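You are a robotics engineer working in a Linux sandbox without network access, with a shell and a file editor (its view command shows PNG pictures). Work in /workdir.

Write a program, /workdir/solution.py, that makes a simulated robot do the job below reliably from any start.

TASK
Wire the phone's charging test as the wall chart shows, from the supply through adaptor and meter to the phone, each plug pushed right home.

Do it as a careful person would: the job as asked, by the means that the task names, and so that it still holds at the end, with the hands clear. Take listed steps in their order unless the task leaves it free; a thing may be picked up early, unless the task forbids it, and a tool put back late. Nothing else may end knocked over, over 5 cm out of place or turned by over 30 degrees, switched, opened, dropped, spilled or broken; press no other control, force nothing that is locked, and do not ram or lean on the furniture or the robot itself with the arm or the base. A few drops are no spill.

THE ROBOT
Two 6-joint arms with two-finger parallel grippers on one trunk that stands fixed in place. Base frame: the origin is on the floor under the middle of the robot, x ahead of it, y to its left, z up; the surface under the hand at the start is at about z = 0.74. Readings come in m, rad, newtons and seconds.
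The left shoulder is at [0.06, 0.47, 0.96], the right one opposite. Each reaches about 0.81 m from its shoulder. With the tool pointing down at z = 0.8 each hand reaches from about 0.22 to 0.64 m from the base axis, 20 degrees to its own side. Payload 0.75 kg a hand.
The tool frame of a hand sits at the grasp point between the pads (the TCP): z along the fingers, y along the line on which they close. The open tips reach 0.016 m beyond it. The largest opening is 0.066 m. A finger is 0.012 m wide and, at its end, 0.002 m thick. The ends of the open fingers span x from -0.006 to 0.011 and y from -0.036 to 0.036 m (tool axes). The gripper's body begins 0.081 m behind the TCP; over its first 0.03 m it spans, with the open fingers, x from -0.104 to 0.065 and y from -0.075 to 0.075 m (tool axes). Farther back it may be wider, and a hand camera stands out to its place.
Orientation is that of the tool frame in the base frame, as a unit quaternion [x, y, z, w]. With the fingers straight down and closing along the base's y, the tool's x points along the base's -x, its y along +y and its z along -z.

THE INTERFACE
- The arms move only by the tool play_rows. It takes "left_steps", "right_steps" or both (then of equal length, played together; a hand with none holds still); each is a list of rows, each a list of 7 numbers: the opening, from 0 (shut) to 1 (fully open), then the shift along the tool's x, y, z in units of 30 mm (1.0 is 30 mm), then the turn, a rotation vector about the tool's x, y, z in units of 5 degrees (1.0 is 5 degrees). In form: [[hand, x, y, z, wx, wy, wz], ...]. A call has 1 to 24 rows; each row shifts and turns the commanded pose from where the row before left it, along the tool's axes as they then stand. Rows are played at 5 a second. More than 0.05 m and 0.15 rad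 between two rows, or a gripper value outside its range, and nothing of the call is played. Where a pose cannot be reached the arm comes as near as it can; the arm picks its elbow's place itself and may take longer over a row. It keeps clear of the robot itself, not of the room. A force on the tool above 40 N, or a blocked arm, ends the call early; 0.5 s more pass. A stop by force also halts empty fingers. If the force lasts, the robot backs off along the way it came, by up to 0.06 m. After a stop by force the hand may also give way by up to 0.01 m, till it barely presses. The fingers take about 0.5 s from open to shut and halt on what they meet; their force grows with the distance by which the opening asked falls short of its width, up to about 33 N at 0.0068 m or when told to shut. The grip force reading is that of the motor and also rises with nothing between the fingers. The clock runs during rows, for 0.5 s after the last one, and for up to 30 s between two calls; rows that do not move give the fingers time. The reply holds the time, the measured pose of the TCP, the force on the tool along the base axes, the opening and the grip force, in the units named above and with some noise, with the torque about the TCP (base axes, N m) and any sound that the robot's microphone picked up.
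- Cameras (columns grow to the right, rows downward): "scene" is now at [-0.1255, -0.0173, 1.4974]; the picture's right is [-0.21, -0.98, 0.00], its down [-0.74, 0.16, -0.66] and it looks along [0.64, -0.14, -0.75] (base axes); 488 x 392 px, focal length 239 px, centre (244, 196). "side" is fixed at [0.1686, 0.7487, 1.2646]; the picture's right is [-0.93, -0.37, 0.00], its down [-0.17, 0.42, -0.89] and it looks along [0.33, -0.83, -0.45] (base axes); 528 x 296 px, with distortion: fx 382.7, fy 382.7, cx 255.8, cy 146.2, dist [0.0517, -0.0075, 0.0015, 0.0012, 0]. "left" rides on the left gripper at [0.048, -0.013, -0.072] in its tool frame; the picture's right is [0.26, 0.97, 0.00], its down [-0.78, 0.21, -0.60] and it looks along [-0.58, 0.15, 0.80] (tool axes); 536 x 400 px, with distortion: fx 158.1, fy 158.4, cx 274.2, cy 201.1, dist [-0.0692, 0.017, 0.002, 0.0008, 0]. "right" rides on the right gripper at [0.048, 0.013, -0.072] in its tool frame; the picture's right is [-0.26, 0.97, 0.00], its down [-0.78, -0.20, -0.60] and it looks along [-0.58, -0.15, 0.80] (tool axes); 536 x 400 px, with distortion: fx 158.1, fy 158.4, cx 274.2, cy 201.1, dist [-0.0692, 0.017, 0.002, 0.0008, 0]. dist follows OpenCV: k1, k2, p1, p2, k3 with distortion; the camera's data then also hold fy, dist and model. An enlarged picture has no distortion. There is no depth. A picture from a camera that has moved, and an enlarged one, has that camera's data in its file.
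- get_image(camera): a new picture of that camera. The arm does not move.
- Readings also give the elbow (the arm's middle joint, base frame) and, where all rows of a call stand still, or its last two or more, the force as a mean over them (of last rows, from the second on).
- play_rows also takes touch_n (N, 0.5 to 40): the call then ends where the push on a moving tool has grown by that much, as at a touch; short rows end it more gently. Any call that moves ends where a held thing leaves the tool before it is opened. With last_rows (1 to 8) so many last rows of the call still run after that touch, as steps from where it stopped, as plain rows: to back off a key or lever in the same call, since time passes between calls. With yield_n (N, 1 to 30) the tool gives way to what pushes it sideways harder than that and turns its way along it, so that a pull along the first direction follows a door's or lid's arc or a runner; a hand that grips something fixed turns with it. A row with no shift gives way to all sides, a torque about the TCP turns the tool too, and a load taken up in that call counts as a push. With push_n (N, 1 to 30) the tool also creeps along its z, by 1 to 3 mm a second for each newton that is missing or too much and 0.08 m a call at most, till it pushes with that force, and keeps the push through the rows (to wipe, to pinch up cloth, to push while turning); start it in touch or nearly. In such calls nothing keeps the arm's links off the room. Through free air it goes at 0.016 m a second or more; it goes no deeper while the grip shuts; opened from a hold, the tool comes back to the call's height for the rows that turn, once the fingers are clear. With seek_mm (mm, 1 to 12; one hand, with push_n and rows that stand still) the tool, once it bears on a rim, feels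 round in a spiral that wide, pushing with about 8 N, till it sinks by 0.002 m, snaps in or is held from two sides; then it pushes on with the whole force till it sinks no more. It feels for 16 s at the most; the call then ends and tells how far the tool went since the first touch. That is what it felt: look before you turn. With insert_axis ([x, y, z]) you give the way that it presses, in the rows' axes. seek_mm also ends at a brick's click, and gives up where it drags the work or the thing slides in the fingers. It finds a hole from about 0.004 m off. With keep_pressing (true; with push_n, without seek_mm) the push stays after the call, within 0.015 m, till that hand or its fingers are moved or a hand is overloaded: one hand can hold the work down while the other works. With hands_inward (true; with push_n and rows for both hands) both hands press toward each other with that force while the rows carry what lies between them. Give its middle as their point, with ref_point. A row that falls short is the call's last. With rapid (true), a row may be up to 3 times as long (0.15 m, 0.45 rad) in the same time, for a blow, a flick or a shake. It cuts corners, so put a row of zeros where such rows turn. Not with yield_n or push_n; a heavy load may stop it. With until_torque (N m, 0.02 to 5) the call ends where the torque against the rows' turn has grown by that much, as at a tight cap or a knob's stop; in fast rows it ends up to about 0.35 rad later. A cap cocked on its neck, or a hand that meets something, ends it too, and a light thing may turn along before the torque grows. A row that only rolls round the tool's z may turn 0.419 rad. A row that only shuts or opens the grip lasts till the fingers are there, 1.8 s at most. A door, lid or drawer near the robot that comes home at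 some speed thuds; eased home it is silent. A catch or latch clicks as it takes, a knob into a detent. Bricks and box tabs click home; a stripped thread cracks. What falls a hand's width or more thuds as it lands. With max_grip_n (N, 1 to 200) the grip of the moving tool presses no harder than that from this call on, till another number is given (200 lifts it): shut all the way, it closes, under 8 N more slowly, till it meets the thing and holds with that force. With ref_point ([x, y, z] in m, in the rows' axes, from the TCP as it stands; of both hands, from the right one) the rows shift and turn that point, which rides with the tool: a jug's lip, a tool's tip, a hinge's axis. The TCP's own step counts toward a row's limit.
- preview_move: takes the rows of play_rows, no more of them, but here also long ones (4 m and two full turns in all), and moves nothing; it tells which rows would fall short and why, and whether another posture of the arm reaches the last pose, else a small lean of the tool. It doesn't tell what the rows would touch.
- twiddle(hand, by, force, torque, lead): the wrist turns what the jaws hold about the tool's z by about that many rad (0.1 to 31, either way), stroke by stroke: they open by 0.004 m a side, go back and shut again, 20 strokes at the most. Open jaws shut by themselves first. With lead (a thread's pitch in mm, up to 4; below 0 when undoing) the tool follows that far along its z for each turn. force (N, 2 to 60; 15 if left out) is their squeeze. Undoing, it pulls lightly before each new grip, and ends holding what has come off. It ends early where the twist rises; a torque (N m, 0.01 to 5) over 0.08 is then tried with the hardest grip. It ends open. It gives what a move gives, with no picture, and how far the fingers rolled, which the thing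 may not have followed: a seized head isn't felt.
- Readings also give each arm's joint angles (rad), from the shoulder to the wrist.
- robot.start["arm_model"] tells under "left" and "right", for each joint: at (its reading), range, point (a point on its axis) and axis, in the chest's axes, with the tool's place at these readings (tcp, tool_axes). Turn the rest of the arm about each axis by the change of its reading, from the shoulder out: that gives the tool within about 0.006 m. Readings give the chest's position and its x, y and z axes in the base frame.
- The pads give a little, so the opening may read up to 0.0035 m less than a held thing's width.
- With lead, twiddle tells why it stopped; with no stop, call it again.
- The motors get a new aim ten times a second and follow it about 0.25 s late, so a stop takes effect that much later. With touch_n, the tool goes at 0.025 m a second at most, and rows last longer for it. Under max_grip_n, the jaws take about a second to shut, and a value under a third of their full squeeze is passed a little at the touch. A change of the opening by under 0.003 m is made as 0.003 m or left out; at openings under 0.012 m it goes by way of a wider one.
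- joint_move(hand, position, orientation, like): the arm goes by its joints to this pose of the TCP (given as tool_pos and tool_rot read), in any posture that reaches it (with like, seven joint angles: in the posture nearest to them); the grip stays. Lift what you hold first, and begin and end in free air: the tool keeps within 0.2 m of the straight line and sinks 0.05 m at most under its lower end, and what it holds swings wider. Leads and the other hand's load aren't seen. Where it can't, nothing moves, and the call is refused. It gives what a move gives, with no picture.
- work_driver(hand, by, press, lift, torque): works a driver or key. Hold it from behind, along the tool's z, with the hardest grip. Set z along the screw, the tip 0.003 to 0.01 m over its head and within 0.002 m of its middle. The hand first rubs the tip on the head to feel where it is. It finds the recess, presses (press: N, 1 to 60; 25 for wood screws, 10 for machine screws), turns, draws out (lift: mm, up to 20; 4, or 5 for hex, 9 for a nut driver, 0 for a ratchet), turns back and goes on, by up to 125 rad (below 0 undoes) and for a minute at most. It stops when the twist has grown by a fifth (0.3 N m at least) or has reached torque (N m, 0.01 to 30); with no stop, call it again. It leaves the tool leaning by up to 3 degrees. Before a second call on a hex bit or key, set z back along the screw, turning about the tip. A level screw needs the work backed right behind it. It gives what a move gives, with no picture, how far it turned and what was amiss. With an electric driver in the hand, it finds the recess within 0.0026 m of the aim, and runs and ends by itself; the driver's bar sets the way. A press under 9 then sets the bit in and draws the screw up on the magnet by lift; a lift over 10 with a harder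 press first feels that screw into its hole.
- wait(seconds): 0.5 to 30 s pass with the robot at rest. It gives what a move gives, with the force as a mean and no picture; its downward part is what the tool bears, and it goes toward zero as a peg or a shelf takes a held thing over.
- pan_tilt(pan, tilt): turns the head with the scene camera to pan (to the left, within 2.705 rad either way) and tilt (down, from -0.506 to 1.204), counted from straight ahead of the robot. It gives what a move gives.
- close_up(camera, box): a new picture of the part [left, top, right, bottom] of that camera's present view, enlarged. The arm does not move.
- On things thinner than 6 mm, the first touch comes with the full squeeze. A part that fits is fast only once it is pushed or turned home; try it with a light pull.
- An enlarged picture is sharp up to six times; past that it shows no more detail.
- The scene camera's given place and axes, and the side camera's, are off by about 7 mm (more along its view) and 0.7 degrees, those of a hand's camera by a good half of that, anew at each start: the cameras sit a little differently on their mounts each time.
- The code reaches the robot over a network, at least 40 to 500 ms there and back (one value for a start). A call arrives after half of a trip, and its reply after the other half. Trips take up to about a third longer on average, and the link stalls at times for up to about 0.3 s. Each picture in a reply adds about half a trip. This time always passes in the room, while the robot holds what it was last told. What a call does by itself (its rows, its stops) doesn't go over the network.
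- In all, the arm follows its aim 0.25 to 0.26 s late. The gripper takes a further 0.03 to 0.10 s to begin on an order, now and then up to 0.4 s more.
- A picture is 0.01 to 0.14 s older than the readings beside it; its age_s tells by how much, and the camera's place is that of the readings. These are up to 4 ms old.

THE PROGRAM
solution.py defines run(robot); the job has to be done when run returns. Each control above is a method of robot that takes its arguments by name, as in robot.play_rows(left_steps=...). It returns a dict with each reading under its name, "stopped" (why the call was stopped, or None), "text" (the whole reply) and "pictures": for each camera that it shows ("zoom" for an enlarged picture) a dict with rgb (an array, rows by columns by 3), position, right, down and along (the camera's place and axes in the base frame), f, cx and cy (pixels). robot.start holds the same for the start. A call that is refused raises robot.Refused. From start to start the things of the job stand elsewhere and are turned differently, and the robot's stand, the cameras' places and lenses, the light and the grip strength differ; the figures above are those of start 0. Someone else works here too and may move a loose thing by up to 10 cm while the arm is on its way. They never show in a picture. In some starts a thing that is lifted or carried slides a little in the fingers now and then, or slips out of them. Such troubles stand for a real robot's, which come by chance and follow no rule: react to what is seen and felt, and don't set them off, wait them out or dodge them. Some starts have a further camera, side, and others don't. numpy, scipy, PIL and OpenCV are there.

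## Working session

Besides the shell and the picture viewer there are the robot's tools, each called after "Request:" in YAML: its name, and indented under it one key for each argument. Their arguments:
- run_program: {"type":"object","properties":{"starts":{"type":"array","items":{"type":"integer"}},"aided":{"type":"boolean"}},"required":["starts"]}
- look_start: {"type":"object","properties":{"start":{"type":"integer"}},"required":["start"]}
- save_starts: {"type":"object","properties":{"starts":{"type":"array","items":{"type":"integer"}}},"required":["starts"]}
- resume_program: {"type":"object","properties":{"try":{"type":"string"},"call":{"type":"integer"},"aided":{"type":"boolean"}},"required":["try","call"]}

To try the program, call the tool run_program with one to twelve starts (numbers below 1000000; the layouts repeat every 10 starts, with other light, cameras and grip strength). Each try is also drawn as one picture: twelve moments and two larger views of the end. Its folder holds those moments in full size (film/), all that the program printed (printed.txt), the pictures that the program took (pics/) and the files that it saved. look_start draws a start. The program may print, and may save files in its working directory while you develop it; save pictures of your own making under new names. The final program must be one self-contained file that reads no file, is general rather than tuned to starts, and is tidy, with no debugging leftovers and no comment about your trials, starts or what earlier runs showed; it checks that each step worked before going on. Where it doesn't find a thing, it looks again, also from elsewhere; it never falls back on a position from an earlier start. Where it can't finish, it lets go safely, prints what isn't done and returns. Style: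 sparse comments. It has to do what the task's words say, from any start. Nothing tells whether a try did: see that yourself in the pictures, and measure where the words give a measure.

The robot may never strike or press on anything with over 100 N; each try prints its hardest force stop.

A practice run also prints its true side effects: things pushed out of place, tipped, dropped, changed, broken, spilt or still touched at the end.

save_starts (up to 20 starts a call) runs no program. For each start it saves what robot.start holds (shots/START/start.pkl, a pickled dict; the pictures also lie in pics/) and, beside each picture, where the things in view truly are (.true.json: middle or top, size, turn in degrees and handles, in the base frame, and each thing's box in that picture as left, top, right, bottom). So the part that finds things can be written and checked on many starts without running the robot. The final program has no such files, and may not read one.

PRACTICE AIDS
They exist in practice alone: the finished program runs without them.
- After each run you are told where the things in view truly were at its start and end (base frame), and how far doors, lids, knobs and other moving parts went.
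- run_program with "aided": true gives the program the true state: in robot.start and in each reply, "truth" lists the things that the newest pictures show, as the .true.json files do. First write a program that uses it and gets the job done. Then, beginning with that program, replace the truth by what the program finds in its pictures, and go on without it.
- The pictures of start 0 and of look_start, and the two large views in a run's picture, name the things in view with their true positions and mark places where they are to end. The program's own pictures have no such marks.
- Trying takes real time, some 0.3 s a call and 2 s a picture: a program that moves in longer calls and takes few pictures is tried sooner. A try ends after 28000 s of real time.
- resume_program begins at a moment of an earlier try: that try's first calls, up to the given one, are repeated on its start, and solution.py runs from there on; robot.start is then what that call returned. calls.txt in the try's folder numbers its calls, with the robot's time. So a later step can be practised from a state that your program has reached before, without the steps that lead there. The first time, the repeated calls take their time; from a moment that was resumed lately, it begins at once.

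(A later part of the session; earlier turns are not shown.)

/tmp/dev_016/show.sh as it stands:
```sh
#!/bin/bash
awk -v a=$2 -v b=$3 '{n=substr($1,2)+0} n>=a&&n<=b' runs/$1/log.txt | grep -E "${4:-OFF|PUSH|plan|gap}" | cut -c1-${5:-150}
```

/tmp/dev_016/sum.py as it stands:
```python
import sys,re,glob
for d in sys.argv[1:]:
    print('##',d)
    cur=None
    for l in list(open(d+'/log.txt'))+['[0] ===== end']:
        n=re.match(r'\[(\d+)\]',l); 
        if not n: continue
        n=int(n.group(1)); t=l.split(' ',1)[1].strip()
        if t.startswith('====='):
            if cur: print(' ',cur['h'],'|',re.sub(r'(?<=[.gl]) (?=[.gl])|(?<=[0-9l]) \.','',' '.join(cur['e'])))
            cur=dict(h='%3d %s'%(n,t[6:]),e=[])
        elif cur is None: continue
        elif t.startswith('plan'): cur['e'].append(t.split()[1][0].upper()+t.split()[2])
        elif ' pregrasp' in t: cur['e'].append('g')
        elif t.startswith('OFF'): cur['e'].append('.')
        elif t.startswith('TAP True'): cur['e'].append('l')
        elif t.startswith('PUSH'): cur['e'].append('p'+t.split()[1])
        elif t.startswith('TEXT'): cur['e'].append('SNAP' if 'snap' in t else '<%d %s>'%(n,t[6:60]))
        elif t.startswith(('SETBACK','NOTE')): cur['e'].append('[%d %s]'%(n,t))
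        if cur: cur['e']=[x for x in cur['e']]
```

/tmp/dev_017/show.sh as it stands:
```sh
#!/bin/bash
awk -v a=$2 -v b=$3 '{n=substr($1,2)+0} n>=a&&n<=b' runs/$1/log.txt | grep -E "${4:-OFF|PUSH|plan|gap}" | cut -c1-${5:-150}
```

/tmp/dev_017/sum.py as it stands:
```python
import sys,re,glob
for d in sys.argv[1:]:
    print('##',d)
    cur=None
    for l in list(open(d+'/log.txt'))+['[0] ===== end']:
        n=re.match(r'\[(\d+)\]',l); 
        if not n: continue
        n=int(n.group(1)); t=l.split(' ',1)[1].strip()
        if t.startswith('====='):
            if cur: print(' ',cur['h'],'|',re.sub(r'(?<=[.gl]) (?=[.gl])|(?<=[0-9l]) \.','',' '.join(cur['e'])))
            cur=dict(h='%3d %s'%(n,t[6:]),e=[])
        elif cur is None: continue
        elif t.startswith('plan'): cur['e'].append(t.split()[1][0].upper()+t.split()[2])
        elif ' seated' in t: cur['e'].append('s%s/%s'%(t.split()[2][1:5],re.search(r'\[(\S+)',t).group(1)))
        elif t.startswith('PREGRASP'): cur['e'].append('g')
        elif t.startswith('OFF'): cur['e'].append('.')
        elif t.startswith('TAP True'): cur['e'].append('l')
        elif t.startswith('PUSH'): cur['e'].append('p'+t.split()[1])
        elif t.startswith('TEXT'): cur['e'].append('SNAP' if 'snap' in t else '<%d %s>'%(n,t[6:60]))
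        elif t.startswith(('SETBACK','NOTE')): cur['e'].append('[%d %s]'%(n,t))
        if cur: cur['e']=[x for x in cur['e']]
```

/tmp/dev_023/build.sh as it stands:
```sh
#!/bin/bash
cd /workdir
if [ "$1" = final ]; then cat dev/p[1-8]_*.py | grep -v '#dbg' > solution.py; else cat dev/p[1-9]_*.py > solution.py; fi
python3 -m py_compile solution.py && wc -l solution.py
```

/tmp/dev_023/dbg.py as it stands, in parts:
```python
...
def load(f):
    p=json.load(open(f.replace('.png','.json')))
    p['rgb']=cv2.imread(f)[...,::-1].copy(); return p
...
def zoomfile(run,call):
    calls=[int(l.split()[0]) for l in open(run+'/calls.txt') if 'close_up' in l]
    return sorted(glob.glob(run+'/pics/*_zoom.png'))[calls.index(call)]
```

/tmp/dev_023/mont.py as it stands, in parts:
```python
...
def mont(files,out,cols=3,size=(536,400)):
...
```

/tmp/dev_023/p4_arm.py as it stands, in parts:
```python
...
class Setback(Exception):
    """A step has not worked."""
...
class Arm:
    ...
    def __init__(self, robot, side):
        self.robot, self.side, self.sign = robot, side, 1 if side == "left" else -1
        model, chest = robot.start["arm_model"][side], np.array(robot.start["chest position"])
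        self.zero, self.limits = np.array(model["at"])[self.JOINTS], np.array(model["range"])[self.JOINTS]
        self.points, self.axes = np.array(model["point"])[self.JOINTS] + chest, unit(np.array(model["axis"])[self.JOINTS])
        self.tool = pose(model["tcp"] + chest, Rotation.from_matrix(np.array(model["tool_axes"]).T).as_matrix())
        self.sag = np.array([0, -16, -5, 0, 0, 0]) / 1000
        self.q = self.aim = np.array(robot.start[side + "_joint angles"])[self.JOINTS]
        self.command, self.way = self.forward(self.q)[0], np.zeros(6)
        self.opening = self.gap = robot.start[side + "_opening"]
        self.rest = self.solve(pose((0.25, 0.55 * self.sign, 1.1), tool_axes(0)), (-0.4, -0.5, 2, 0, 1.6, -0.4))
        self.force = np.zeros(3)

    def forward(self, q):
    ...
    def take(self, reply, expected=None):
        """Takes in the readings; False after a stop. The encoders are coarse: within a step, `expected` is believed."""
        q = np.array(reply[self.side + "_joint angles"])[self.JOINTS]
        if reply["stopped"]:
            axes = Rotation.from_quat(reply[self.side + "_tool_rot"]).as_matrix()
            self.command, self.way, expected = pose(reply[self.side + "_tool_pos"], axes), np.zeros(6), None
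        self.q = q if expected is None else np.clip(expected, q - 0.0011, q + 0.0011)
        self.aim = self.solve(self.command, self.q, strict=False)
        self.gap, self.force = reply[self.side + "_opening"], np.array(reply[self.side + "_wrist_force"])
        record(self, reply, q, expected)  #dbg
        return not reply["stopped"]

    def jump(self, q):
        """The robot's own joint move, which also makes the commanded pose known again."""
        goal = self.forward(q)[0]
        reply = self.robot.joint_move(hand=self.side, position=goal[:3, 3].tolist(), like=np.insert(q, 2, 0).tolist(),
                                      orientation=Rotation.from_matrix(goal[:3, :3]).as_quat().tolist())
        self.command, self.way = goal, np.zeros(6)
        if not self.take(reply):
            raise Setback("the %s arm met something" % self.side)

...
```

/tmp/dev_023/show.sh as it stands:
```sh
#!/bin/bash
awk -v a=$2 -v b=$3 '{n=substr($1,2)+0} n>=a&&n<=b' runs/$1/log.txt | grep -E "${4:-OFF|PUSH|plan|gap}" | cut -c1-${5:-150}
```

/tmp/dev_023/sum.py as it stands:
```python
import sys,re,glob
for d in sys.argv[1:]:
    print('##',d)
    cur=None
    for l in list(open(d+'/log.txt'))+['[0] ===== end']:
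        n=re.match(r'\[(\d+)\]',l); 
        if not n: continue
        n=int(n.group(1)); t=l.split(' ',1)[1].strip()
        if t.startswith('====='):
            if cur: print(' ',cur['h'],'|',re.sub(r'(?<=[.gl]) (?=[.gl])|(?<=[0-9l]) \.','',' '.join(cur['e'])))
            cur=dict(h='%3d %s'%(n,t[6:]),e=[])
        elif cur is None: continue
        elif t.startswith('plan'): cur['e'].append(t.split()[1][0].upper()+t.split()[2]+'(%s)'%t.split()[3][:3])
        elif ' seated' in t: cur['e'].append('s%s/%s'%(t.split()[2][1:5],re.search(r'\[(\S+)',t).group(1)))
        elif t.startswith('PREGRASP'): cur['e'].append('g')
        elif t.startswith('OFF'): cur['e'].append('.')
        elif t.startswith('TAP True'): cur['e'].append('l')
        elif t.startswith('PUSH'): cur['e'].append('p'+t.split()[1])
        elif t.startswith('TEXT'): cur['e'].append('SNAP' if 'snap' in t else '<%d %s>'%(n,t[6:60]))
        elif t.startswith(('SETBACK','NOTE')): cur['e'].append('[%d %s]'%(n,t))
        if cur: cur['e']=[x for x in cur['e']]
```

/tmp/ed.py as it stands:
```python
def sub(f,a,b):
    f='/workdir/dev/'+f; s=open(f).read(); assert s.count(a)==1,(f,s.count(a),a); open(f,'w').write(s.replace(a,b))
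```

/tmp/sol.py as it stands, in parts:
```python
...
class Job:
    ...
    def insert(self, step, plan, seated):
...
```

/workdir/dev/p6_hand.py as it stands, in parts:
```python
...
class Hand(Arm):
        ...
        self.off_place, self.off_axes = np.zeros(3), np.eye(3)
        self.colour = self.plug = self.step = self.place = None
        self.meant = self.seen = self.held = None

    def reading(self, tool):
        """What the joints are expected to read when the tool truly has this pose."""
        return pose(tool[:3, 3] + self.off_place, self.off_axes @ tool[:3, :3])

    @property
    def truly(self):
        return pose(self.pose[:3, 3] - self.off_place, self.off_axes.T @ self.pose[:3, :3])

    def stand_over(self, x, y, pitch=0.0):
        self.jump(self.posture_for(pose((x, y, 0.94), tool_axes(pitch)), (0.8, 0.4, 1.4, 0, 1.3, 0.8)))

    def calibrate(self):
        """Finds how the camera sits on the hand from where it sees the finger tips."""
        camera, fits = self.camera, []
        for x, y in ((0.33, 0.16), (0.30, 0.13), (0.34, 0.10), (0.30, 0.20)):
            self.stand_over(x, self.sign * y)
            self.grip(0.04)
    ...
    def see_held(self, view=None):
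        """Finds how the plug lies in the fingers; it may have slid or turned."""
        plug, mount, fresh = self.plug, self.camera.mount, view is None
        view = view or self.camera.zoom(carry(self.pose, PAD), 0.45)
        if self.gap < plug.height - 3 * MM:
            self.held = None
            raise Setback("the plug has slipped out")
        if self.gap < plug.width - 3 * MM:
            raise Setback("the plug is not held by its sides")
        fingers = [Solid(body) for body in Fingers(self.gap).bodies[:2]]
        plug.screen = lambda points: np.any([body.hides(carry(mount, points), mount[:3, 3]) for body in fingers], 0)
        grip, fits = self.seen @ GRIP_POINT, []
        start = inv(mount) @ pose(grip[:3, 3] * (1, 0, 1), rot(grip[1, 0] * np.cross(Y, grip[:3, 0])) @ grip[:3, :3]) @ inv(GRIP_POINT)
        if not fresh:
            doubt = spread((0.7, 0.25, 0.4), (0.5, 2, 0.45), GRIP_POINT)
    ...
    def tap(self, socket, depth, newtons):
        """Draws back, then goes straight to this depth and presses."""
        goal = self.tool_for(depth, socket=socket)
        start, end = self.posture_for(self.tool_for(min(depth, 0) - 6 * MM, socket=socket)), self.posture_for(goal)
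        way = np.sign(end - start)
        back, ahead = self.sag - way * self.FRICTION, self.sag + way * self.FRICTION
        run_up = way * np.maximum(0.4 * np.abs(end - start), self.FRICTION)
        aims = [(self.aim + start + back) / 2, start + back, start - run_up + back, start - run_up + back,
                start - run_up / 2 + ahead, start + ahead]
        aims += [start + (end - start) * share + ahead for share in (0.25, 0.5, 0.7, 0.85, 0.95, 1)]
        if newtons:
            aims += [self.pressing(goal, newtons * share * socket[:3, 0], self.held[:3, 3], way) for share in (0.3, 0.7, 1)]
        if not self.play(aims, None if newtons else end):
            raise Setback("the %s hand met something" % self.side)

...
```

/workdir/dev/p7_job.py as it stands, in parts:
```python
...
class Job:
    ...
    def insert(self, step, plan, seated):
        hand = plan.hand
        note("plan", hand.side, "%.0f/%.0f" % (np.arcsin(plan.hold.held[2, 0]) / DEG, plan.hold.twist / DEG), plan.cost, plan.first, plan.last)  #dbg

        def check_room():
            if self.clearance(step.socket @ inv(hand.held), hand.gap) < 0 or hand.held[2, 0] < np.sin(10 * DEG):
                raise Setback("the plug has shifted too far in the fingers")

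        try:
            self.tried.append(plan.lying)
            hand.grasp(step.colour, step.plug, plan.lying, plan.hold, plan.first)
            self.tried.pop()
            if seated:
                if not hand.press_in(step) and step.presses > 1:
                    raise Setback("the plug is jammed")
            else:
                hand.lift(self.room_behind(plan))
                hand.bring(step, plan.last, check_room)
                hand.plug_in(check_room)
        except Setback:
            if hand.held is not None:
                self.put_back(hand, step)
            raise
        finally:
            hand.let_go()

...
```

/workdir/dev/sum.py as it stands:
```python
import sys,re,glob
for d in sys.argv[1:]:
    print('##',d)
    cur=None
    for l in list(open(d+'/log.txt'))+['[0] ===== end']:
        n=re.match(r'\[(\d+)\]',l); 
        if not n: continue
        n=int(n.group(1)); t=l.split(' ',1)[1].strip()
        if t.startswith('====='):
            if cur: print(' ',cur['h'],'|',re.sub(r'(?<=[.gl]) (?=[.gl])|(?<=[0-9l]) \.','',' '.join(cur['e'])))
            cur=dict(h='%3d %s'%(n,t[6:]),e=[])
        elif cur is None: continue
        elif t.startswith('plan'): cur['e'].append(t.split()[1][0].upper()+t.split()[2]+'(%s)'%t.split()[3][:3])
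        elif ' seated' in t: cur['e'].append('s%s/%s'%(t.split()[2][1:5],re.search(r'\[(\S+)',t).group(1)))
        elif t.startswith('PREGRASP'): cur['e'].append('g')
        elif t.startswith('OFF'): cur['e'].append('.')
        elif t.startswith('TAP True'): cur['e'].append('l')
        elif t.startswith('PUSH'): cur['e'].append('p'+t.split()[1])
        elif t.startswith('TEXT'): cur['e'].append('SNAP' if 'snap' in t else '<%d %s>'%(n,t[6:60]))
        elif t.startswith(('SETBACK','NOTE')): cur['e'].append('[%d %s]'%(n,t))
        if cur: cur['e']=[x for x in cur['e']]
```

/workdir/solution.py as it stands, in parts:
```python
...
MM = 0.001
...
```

Request:
run_program:
  starts: [24,26,29,30,31,32]

```text
start 24: the program ran to its end; ended at 557 s after 352 calls; force stops 0; side effects: none; picture: runs/028_start24/film.png
truly, at the start (base frame, m): black lead middle [0.281, 0.27, 0.743]; black test plug middle [0.402, 0.276, 0.745], turned -106.0 degrees; black test plug middle [0.38, 0.199, 0.746], turned -106.0 degrees; red lead middle [0.382, 0.18, 0.743]; red test plug middle [0.494, 0.244, 0.745], turned -110.0 degrees; red test plug middle [0.466, 0.169, 0.745], turned -110.0 degrees; white lead middle [0.327, -0.005, 0.742]; white wide plug middle [0.44, -0.041, 0.744], turned -127.0 degrees; white narrow plug middle [0.391, -0.104, 0.744], turned -127.0 degrees; green lead middle [0.326, -0.286, 0.742]; green wide plug middle [0.441, -0.256, 0.744], turned -95.0 degrees; green narrow plug middle [0.433, -0.335, 0.744], turned -95.0 degrees
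truly, at the end (base frame, m): black lead middle [0.423, 0.179, 0.765]; black test plug middle [0.519, 0.293, 0.782], turned -90.0 degrees; black test plug middle [0.519, 0.13, 0.782], turned -90.0 degrees; red lead middle [0.421, 0.144, 0.761]; red test plug middle [0.519, 0.243, 0.782], turned -90.0 degrees; red test plug middle [0.519, 0.083, 0.782], turned -90.0 degrees; white lead middle [0.41, -0.027, 0.761]; white wide plug middle [0.518, 0.028, 0.782], turned -90.0 degrees; white narrow plug middle [0.517, -0.087, 0.782], turned -90.0 degrees; green lead middle [0.411, -0.212, 0.761]; green wide plug middle [0.518, -0.147, 0.782], turned -90.0 degrees; green narrow plug middle [0.517, -0.282, 0.782], turned -90.0 degrees
All eight plugs are home.

start 26: the program ran to its end; ended at 516 s after 345 calls; force stops 0; side effects: none; picture: runs/028_start26/film.png
truly, at the start (base frame, m): black lead middle [0.281, 0.224, 0.743]; black test plug middle [0.354, 0.321, 0.745], turned -56.0 degrees; black test plug middle [0.399, 0.254, 0.745], turned -56.0 degrees; red lead middle [0.292, 0.092, 0.743]; red test plug middle [0.363, 0.191, 0.745], turned -54.0 degrees; red test plug middle [0.41, 0.126, 0.745], turned -58.0 degrees; white lead middle [0.296, -0.016, 0.742]; white wide plug middle [0.377, 0.062, 0.744], turned -63.0 degrees; white narrow plug middle [0.415, 0.005, 0.744], turned -67.0 degrees; green lead middle [0.255, -0.158, 0.742]; green wide plug middle [0.371, -0.182, 0.744], turned -122.0 degrees; green narrow plug middle [0.329, -0.25, 0.744], turned -122.0 degrees
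truly, at the end (base frame, m): black lead middle [0.361, 0.262, 0.761]; black test plug middle [0.469, 0.342, 0.782], turned -90.0 degrees; black test plug middle [0.469, 0.179, 0.782], turned -90.0 degrees; red lead middle [0.36, 0.214, 0.762]; red test plug middle [0.469, 0.292, 0.782], turned -90.0 degrees; red test plug middle [0.469, 0.133, 0.782], turned -90.0 degrees; white lead middle [0.36, 0.024, 0.761]; white wide plug middle [0.467, 0.078, 0.782], turned -90.0 degrees; white narrow plug middle [0.467, -0.038, 0.782], turned -90.0 degrees; green lead middle [0.361, -0.163, 0.761]; green wide plug middle [0.468, -0.098, 0.782], turned -90.0 degrees; green narrow plug middle [0.467, -0.233, 0.782], turned -90.0 degrees
All eight plugs are home.

start 29: the program ran to its end; ended at 691 s after 398 calls; force stops 0; side effects: none; picture: runs/028_start29/film.png
truly, at the start (base frame, m): black lead middle [0.293, 0.303, 0.743]; black test plug middle [0.387, 0.381, 0.745], turned -70.0 degrees; black test plug middle [0.415, 0.305, 0.745], turned -70.0 degrees; red lead middle [0.335, 0.111, 0.743]; red test plug middle [0.43, 0.188, 0.745], turned -70.0 degrees; red test plug middle [0.457, 0.112, 0.745], turned -70.0 degrees; white lead middle [0.265, -0.002, 0.742]; white wide plug middle [0.375, 0.041, 0.744], turned -89.0 degrees; white narrow plug middle [0.376, -0.039, 0.744], turned -89.0 degrees; green lead middle [0.341, -0.038, 0.743]; green wide plug middle [0.46, -0.034, 0.744], turned -107.0 degrees; green narrow plug middle [0.435, -0.11, 0.744], turned -107.0 degrees; purple lens cloth middle [0.543, 0.59, 0.754], its own corners [[0.569, 0.624, 0.741], [0.53, 0.704, 0.741], [0.405, 0.6, 0.757], [0.523, 0.539,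 0.741]], 44% lying open; pink polishing cloth middle [0.34, 0.656, 0.758], its own corners [[0.343, 0.575, 0.741], [0.279, 0.669, 0.741], [0.308, 0.767, 0.752], [0.385, 0.603, 0.741]], 38% lying open
truly, at the end (base frame, m): black lead middle [0.411, 0.313, 0.761]; black test plug middle [0.519, 0.392, 0.782], turned -90.0 degrees; black test plug middle [0.519, 0.23, 0.782], turned -90.0 degrees; red lead middle [0.411, 0.264, 0.762]; red test plug middle [0.519, 0.342, 0.782], turned -90.0 degrees; red test plug middle [0.519, 0.183, 0.782], turned -90.0 degrees; white lead middle [0.414, 0.046, 0.762]; white wide plug middle [0.517, 0.127, 0.782], turned -90.0 degrees; white narrow plug middle [0.517, 0.013, 0.782], turned -90.0 degrees; green lead middle [0.418, -0.086, 0.764]; green wide plug middle [0.518, -0.048, 0.782], turned -90.0 degrees; green narrow plug middle [0.517, -0.183, 0.782], turned -90.0 degrees
black test plug into supply -: the left hand met something
green wide plug into meter OUT: the right hand met something
All eight plugs are home.

start 30: the program ran to its end; ended at 600 s after 347 calls; force stops 0; side effects: none; picture: runs/028_start30/film.png
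truly, at the start (base frame, m): black lead middle [0.261, 0.118, 0.744]; black test plug middle [0.349, 0.214, 0.745], turned -56.0 degrees; black test plug middle [0.375, 0.131, 0.745], turned -60.0 degrees; red lead middle [0.298, 0.027, 0.744]; red test plug middle [0.423, 0.025, 0.745], turned -107.0 degrees; red test plug middle [0.391, -0.05, 0.745], turned -112.0 degrees; white lead middle [0.33, -0.081, 0.742]; white wide plug middle [0.448, -0.077, 0.744], turned -108.0 degrees; white narrow plug middle [0.423, -0.153, 0.744], turned -108.0 degrees; green lead middle [0.263, -0.268, 0.742]; green wide plug middle [0.367, -0.212, 0.744], turned -82.0 degrees; green narrow plug middle [0.378, -0.292, 0.744], turned -82.0 degrees
truly, at the end (base frame, m): black lead middle [0.361, 0.16, 0.763]; black test plug middle [0.469, 0.243, 0.782], turned -90.0 degrees; black test plug middle [0.469, 0.08, 0.782], turned -90.0 degrees; red lead middle [0.363, 0.124, 0.764]; red test plug middle [0.469, 0.193, 0.782], turned 90.0 degrees; red test plug middle [0.469, 0.033, 0.782], turned -90.0 degrees; white lead middle [0.36, -0.076, 0.761]; white wide plug middle [0.468, -0.022, 0.782], turned -90.0 degrees; white narrow plug middle [0.467, -0.137, 0.782], turned -90.0 degrees; green lead middle [0.36, -0.262, 0.76]; green wide plug middle [0.468, -0.197, 0.782], turned -90.0 degrees; green narrow plug middle [0.467, -0.332, 0.781], turned -90.0 degrees
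All eight plugs are home.

start 31: the program ran to its end; ended at 612 s after 351 calls; force stops 0; side effects: none; picture: runs/028_start31/film.png
truly, at the start (base frame, m): black lead middle [0.273, 0.124, 0.743]; black test plug middle [0.392, 0.148, 0.745], turned -98.0 degrees; black test plug middle [0.381, 0.069, 0.745], turned -98.0 degrees; red lead middle [0.361, -0.029, 0.743]; red test plug middle [0.464, 0.036, 0.745], turned -76.0 degrees; red test plug middle [0.483, -0.041, 0.745], turned -76.0 degrees; white lead middle [0.325, -0.245, 0.742]; white wide plug middle [0.424, -0.179, 0.744], turned -76.0 degrees; white narrow plug middle [0.443, -0.257, 0.744], turned -76.0 degrees; green lead middle [0.322, -0.383, 0.742]; green wide plug middle [0.43, -0.335, 0.744], turned -85.0 degrees; green narrow plug middle [0.436, -0.414, 0.744], turned -85.0 degrees
truly, at the end (base frame, m): black lead middle [0.419, 0.124, 0.786]; black test plug middle [0.519, 0.192, 0.782], turned -90.0 degrees; black test plug middle [0.519, 0.03, 0.782], turned -90.0 degrees; red lead middle [0.411, 0.064, 0.761]; red test plug middle [0.519, 0.142, 0.782], turned -90.0 degrees; red test plug middle [0.519, -0.017, 0.782], turned -90.0 degrees; white lead middle [0.41, -0.127, 0.761]; white wide plug middle [0.518, -0.073, 0.782], turned -90.0 degrees; white narrow plug middle [0.517, -0.187, 0.782], turned -90.0 degrees; green lead middle [0.411, -0.312, 0.761]; green wide plug middle [0.517, -0.247, 0.782], turned -90.0 degrees; green narrow plug middle [0.517, -0.382, 0.782], turned -90.0 degrees
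All eight plugs are home.

start 32: the program ran to its end; ended at 580 s after 341 calls; force stops 0; side effects: none; picture: runs/028_start32/film.png
truly, at the start (base frame, m): black lead middle [0.317, 0.26, 0.743]; black test plug middle [0.417, 0.329, 0.745], turned -74.0 degrees; black test plug middle [0.437, 0.252, 0.745], turned -77.0 degrees; red lead middle [0.319, 0.166, 0.744]; red test plug middle [0.441, 0.178, 0.745], turned -102.0 degrees; red test plug middle [0.42, 0.1, 0.745], turned -108.0 degrees; white lead middle [0.371, 0.062, 0.742]; white wide plug middle [0.489, 0.074, 0.744], turned -103.0 degrees; white narrow plug middle [0.468, -0.003, 0.744], turned -104.0 degrees; green lead middle [0.38, -0.149, 0.742]; green wide plug middle [0.486, -0.098, 0.744], turned -84.0 degrees; green narrow plug middle [0.494, -0.177, 0.744], turned -84.0 degrees; purple lens cloth middle [0.543, 0.59, 0.754], its own corners [[0.569, 0.624, 0.741], [0.53, 0.704, 0.741], [0.405, 0.6, 0.757], [0.523, 0.539, 0.741]], 44% lying open
truly, at the end (base frame, m): black lead middle [0.411, 0.313, 0.761]; black test plug middle [0.519, 0.392, 0.782], turned -90.0 degrees; black test plug middle [0.519, 0.229, 0.782], turned -90.0 degrees; red lead middle [0.41, 0.264, 0.762]; red test plug middle [0.519, 0.342, 0.782], turned -90.0 degrees; red test plug middle [0.519, 0.182, 0.782], turned -90.0 degrees; white lead middle [0.41, 0.073, 0.762]; white wide plug middle [0.518, 0.128, 0.782], turned -90.0 degrees; white narrow plug middle [0.517, 0.013, 0.782], turned -90.0 degrees; green lead middle [0.411, -0.113, 0.761]; green wide plug middle [0.518, -0.048, 0.782], turned -90.0 degrees; green narrow plug middle [0.517, -0.183, 0.782],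 turned -90.0 degrees
All eight plugs are home.
```

```bash
cd /workdir; python3 dev/sum.py runs/028* | cut -c1-260
```

```text
## runs/028_start24
   16 black test supply - | L45/0(0.3) gg....l. p8 p11 p14 p17 p20 SNAP . p13 s0.93/0.592
   60 black test adaptor - | L40/0(0.4) g....l. p8 p11 p14 SNAP . p13 s0.93/-0.338
   98 red test supply + | L40/15(0.3) g....l. p8 p11 p14 p17 SNAP . p13 s0.85/0.539
  138 red test adaptor + | L40/0(0.5) gg....l. p8 p11 p14 SNAP . p13 s0.91/0.424
  178 white wide adaptor OUT | L40/0(1.0) gg....l. p8l. p8 p11 p14 SNAP . p13 s0.93/0.216
  223 white narrow meter IN | R40/0(0.5) g....l. p8l. p8l. p8 p11 p14 p17 SNAP . p13 s0.87/-0.090
  273 green wide meter OUT | R40/0(0.3) g....l. p8 p11 SNAP . p13 s0.92/-0.051
  309 green narrow phone IN | R40/0(0.2) g....l. p8 p11 SNAP . p13 s0.82/0.525
  344 check | s0.93/0.014 s0.90/-0.190 s0.87/0.071 s0.92/0.627 s0.93/0.167 s0.88/-0.039 s0.92/-0.274 s0.82/0.233
## runs/028_start26
   19 black test supply - | L40/0(0.3) gg....l. p8 p11 p14 SNAP . p13 s0.93/0.348
   59 black test adaptor - | L40/0(0.2) g....l. p8 p11 p14 p17 SNAP . p13 s0.89/-0.435
   99 red test supply + | L40/0(0.3) gg....l. p8 p11 p14 p17 SNAP . p13 s0.90/0.154
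  141 red test adaptor + | L40/0(0.2) gg....l. p8 p11 p14 p17 SNAP . p13 s0.93/-0.251
  183 white wide adaptor OUT | L40/0(0.5) g....l. p8 p11 p14 SNAP . p13 s0.92/0.049
  221 white narrow meter IN | R40/0(0.4) g....l. p8 p11 p14 p17 SNAP . p13 s0.89/-0.319
  261 green wide meter OUT | R40/0(0.2) g....l. p8 p11 p14 SNAP . p13 s0.93/0.046
  299 green narrow phone IN | R35/0(0.3) g....l. p8 p11 p14 SNAP . p13 s0.84/0.84
  337 check | s0.94/0.113 s0.92/0.207 s0.91/0.254 s0.93/0.141 s0.92/0.115 s0.89/-0.456 s0.94/0.035 s0.82/0.87
## runs/028_start29
   16 black test supply - | L50/0(0.5) gg <33 heard: thud stopped in row 6 (left hand): the held thi> [42 SETBACK the left hand met something] s0.43/-9.4
   43 black test supply - | L45/0(0.6) g....l. p8 p11 p14 SNAP . p13 s0.94/0.049
   80 black test adaptor - | L40/0(0.3) g....l. p8 p11 p14 SNAP . p13 s0.88/0.184
  118 red test supply + | L50/0(0.6) g....l. p8 p11 p14 p17 SNAP . p13 s0.90/0.170
  158 red test adaptor + | L25/0(0.6) g....l.l. p8 p11 p14 SNAP . p13 s0.86/0.072
  198 white wide adaptor OUT | L40/0(0.3) g....l. p8 p11 p14 SNAP . p13 s0.93/-0.181
  236 white narrow meter IN | L40/0(1.2) g....l. p8 p11 p14 SNAP . p13 s0.90/-0.100
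  274 green wide meter OUT | R40/15(1.3) g <289 heard: thud stopped in row 9 (right hand): the held th> [299 SETBACK the right hand met something] s0.62/-0.127
  300 green wide meter OUT | R35/15(1.1) g....l. p8 p11 p14 SNAP . p13 s0.94/-0.283
  338 green narrow phone IN | R40/0(0.3) g....l. p8 p11l.l. p8l. p8 p11 p14 SNAP . p13 s0.85/0.067
  390 check | s0.92/0.344 s0.87/0.018 s0.89/-0.043 s0.85/0.119 s0.94/-0.226 s0.90/-0.305 s0.94/-0.142 s0.85/0.068
## runs/028_start30
   16 black test supply - | L40/0(0.2) gg....l. p8 p11 p14 p17 SNAP . p13 s0.89/0.430
   58 black test adaptor - | L40/0(0.4) gg....l. p8 p11 p14 p17 SNAP . p13 s0.95/0.90
  100 red test supply + | L40/0(0.4) gg....l. p8 p11 p14 SNAP . p13 s0.89/0.572
  140 red test adaptor + | L35/0(0.8) gg....l. p8 p11 p14 SNAP . p13 s0.96/0.521
  181 white wide adaptor OUT | R40/0(0.5) gg....l. p8 p11 p14 SNAP . p13 s0.93/0.199
  221 white narrow meter IN | R40/0(0.1) g....l. p8 p11 p14 p17 SNAP . p13 s0.87/-0.382
  261 green wide meter OUT | R40/0(0.2) g....l. p8 p11 p14 p17 p13 s0.88/-0.339
  301 green narrow phone IN | R40/0(0.1) gg....l. p8 p11 SNAP . p13 s0.81/-0.070
  339 check | s0.89/0.147 s0.95/0.708 s0.90/0.227 s0.96/0.483 s0.93/0.187 s0.88/-0.571 s0.89/-0.369 s0.82/-0.112
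## runs/028_start31
   19 black test supply - | L40/0(0.2) g....l. p8 p11 p14 SNAP . p13 s0.83/0.568
   57 black test adaptor - | L40/15(1.0) g....l. p8 p11 p14 SNAP . p13 s0.93/-0.264
   95 red test supply + | L40/0(1.6) g....l. p8 p11 p14 p17 SNAP . p13 s0.84/0.356
  135 red test adaptor + | R40/15(1.3) gg....l.l. p8 p11 p14 p17 SNAP . p13 s0.94/0.439
  179 white wide adaptor OUT | R40/0(0.6) gg....l. p8 p11 p14 p17 SNAP . p13 s0.94/0.388
  221 white narrow meter IN | R40/0(0.1) gg....l. p8 p11 p14 p17 SNAP . p13 s0.83/0.255
  263 green wide meter OUT | R40/0(0.3) gg....l. p8 p11 SNAP . p13 s0.84/-0.299
  301 green narrow phone IN | R45/0(0.3) gg....l. p8l. p8 p11 SNAP . p13 s0.82/1.34
  343 check | s0.84/0.189 s0.94/-0.024 s0.83/0.253 s0.94/0.400 s0.94/0.273 s0.83/0.123 s0.84/-0.078 s0.83/1.09
## runs/028_start32
   16 black test supply - | L45/0(0.4) g.....l. p8 p11 p14 p17 SNAP . p13 s0.91/0.248
   57 black test adaptor - | L40/0(0.3) gg....l. p8 p11 p14 SNAP . p13 s0.87/0.591
   97 red test supply + | L45/0(0.3) g....l. p8 p11 p14 p17 p20 SNAP . p13 s0.89/0.466
  138 red test adaptor + | L45/0(0.6) g....l. p8 p11 p14 p17 SNAP . p13 s0.86/0.91
  179 white wide adaptor OUT | L40/0(0.2) g....l. p8 p11 p14 SNAP . p13 s0.92/0.350
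  217 white narrow meter IN | L40/0(1.2) g....l. p8 p11 p14 SNAP . p13 s0.86/0.479
  255 green wide meter OUT | R40/0(0.7) gg....l. p8 p11 p14 SNAP . p13 s0.92/-0.394
  295 green narrow phone IN | R40/0(0.1) g....l. p8 p11 p14 SNAP . p13 s0.85/0.527
  333 check | s0.91/0.508 s0.84/0.313 s0.90/0.391 s0.85/0.88 s0.92/0.310 s0.86/0.403 s0.90/-0.357 s0.83/0.660
```

```bash
cd /workdir; dev/show.sh 028_start29 26 43 '.' 200; dev/show.sh 028_start29 284 300 '.' 200; python3 - <<'EOF'
import sys; sys.path.insert(0,'dev')
from dbg import *
R='runs/028_start29'
for m in pickle.load(open(R+'/moves.pkl','rb')):
    if 28<=m['n']<=42 or 285<=m['n']<=298: print(m['n'],m['tool_pos'],m['opening'],m['wrist_force'])
calls=[int(l.split()[0]) for l in open(R+'/calls.txt') if 'close_up' in l]
ns=[n for n in calls if 279<n<290][-2:]+[n for n in calls if 303<n<322][:4]; print(ns)
ims=[cv2.imread(zoomfile(R,n)) for n in ns]
ims=[(255*(i/255.)**0.7).astype(np.uint8) for i in ims]
mont(ims,'/tmp/m.png',3,(536,400))
EOF
```

```text
[27] #11 sight (0.937 126) [0.662 0.447 -0.536] [0.355 0.079 0.035] []
[27] PREGRASP [-0.9 -0.7 15.4] [-0.536 -0.194 -0.264]
[28] settle 0.294 [-4.4 1.7 8.1]
[30] gap 9.9 [0.70 -1.50 0.30]
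[32] #12 held (0.898 107) [-0.287 0.112 -0.032] [-0.86 -0.37 0.31]
[33] TEXT (heard: thud stopped in row 6 (left hand): the held thing left the tool; the commanded pose is now the measured one)
[36] settle -1.33 [-3.6 2.6 6.2]
[37] settle 1.51 [-2.1 2.1 5.4]
[42] SETBACK the left hand met something
[43] #13 seated (0.43 97) 0.118 [-9.4 -0.4 -0.1] (0.69 366)
[43] ===== black test supply -
[284] settle 0.318 [-7.9 -11.9 4.7]
[286] gap 16 [0.90 2.10 -0.50]
[288] #151 held (0.895 110) [0.99 -0.01 1.69] [-2.5 -5.2 0.3]
[289] TEXT (heard: thud stopped in row 9 (right hand): the held thing left the tool; the commanded pose is now the measured one)
[292] settle 1.44 [-3.3 -4.9 4.4]
[293] settle 0.858 [-3.3 -4.5 4.9]
[294] settle 0.352 [-3.3 -4.3 4.0]
[299] SETBACK the right hand met something
[300] #152 seated (0.622 134) 5.06e-08 [-0.127 -0.176 0.025] (0.639 242)
[300] ===== green wide meter OUT
28 [0.3739 0.3771 0.7569] 0.027 [-4.4  1.7  8.1]
29 [0.3731 0.378  0.7568] 0.027 [ 0.5  1.6 -5.5]
30 [0.3733 0.3775 0.7571] 0.0099 [ 0.7 -1.5  0.3]
31 [0.3351 0.3637 0.7938] 0.0099 [ 3.4 -4.5 -9.2]
33 [0.3542 0.3673 0.8465] 0.0 [ 0.4 -2.5 -0.8]
34 [0.3325 0.3627 0.8513] 0.0 [ 5.6 -3.5 -4.8]
35 [0.4165 0.3381 0.7836] 0.0 [-3.8  2.8  6.2]
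36 [0.4174 0.3367 0.7668] 0.0 [-3.6  2.6  6.2]
37 [0.4187 0.3359 0.7635] 0.0 [-2.1  2.1  5.4]
38 [0.4189 0.3357 0.7636] 0.0 [-0.2  0.1 -4.4]
39 [0.4189 0.3357 0.7636] 0.0122 [-0.7  0.1 -3.3]
40 [0.3999 0.336  0.7895] 0.0122 [ 4.3 -2.6 -9.8]
41 [0.3393 0.6689 1.3907] 0.0122 [-4.9 -2.8 -5.5]
42 [0.338  0.687  1.4155] 0.0122 [-5.2 -3.  -6.8]
285 [ 0.4471 -0.0199  0.7576] 0.0369 [ 2.6  4.7 -0.2]
286 [ 0.4472 -0.0201  0.7578] 0.016 [ 0.9  2.1 -0.5]
287 [ 0.4413 -0.0214  0.7792] 0.016 [ 8.5 16.1 -7.8]
289 [ 0.4541 -0.0436  0.86  ] 0.0 [-0.5 -1.1 -0.7]
290 [ 0.4376 -0.0395  0.8734] 0.0 [ 7.2 12.7 -3.5]
291 [ 0.4234 -0.1363  0.7894] 0.0 [1.2 3.  2.9]
292 [ 0.421  -0.1334  0.7697] 0.0 [-3.3 -4.9  4.4]
293 [ 0.4232 -0.1365  0.764 ] 0.0 [-3.3 -4.5  4.9]
294 [ 0.4227 -0.1365  0.7589] 0.0 [-3.3 -4.3  4. ]
295 [ 0.4224 -0.136   0.7581] 0.0 [ 3.1  5.  -4.1]
296 [ 0.4225 -0.136   0.7585] 0.0122 [ 4.2  4.6 -4. ]
297 [ 0.4069 -0.1342  0.787 ] 0.0122 [ 4.9  6.9 -7.4]
298 [ 0.3649 -0.618   1.2158] 0.0122 [-5.  -0.2 -3.7]
[283, 288, 306, 309, 314, 316]
```

View /tmp/m.png

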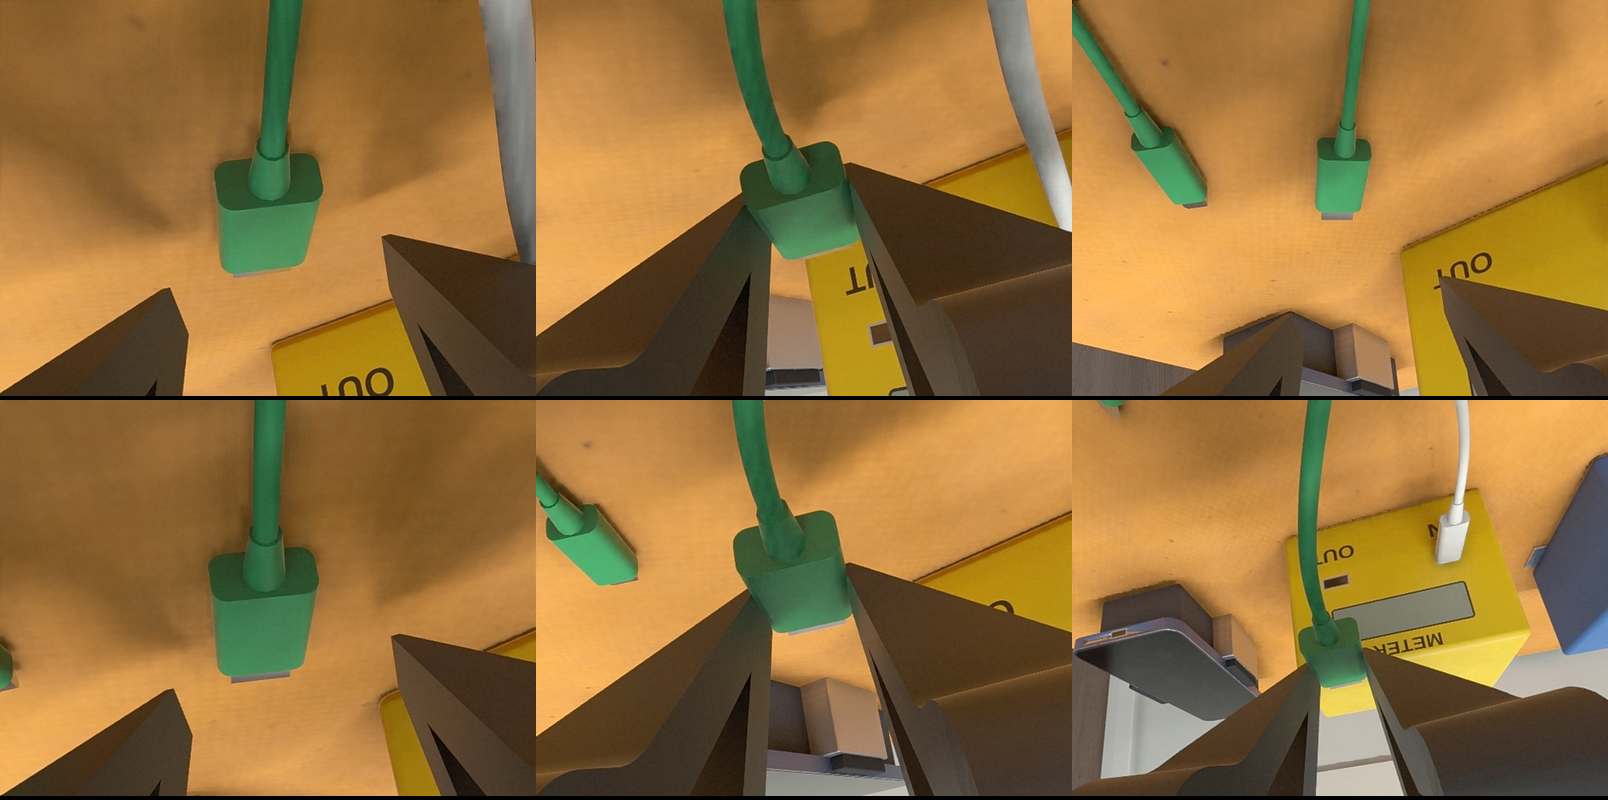

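```bash
cd /workdir; cat > /tmp/e5.py <<'EOF'
exec(open('/tmp/ed.py').read())
sub('p4_arm.py','''        self.force = np.zeros(3)
''','''        self.force, self.stop = np.zeros(3), None
''')
sub('p4_arm.py','''        if reply["stopped"]:
            axes''','''        if reply["stopped"]:
            self.stop = Setback("the %s arm is stopped: %s" % (self.side, reply["stopped"]))
            axes''')
sub('p4_arm.py','''            raise Setback("the %s arm met something" % self.side)''','''            raise self.stop''')
sub('p4_arm.py','''            raise Setback("the %s hand met something" % self.side)''','''            raise self.stop''')
sub('p6_hand.py','''            raise Setback("the %s hand met something" % self.side)''','''            raise self.stop''')
sub('p6_hand.py','''        if self.gap < plug.height - 3 * MM:
            self.held = None
            raise''','''        if not self.holding:
            raise''')
sub('p6_hand.py','''    def stand_over(self''','''    @property
    def holding(self):
        return self.held is not None and self.gap > self.plug.height - 3 * MM

    def stand_over(self''')
sub('p7_job.py','''            if hand.held is not None:''','''            if hand.holding:''')
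EOF
python3 /tmp/e5.py; dev/build.sh; cp solution.py /tmp/sol_029.py
```

```text
1756 solution.py
```

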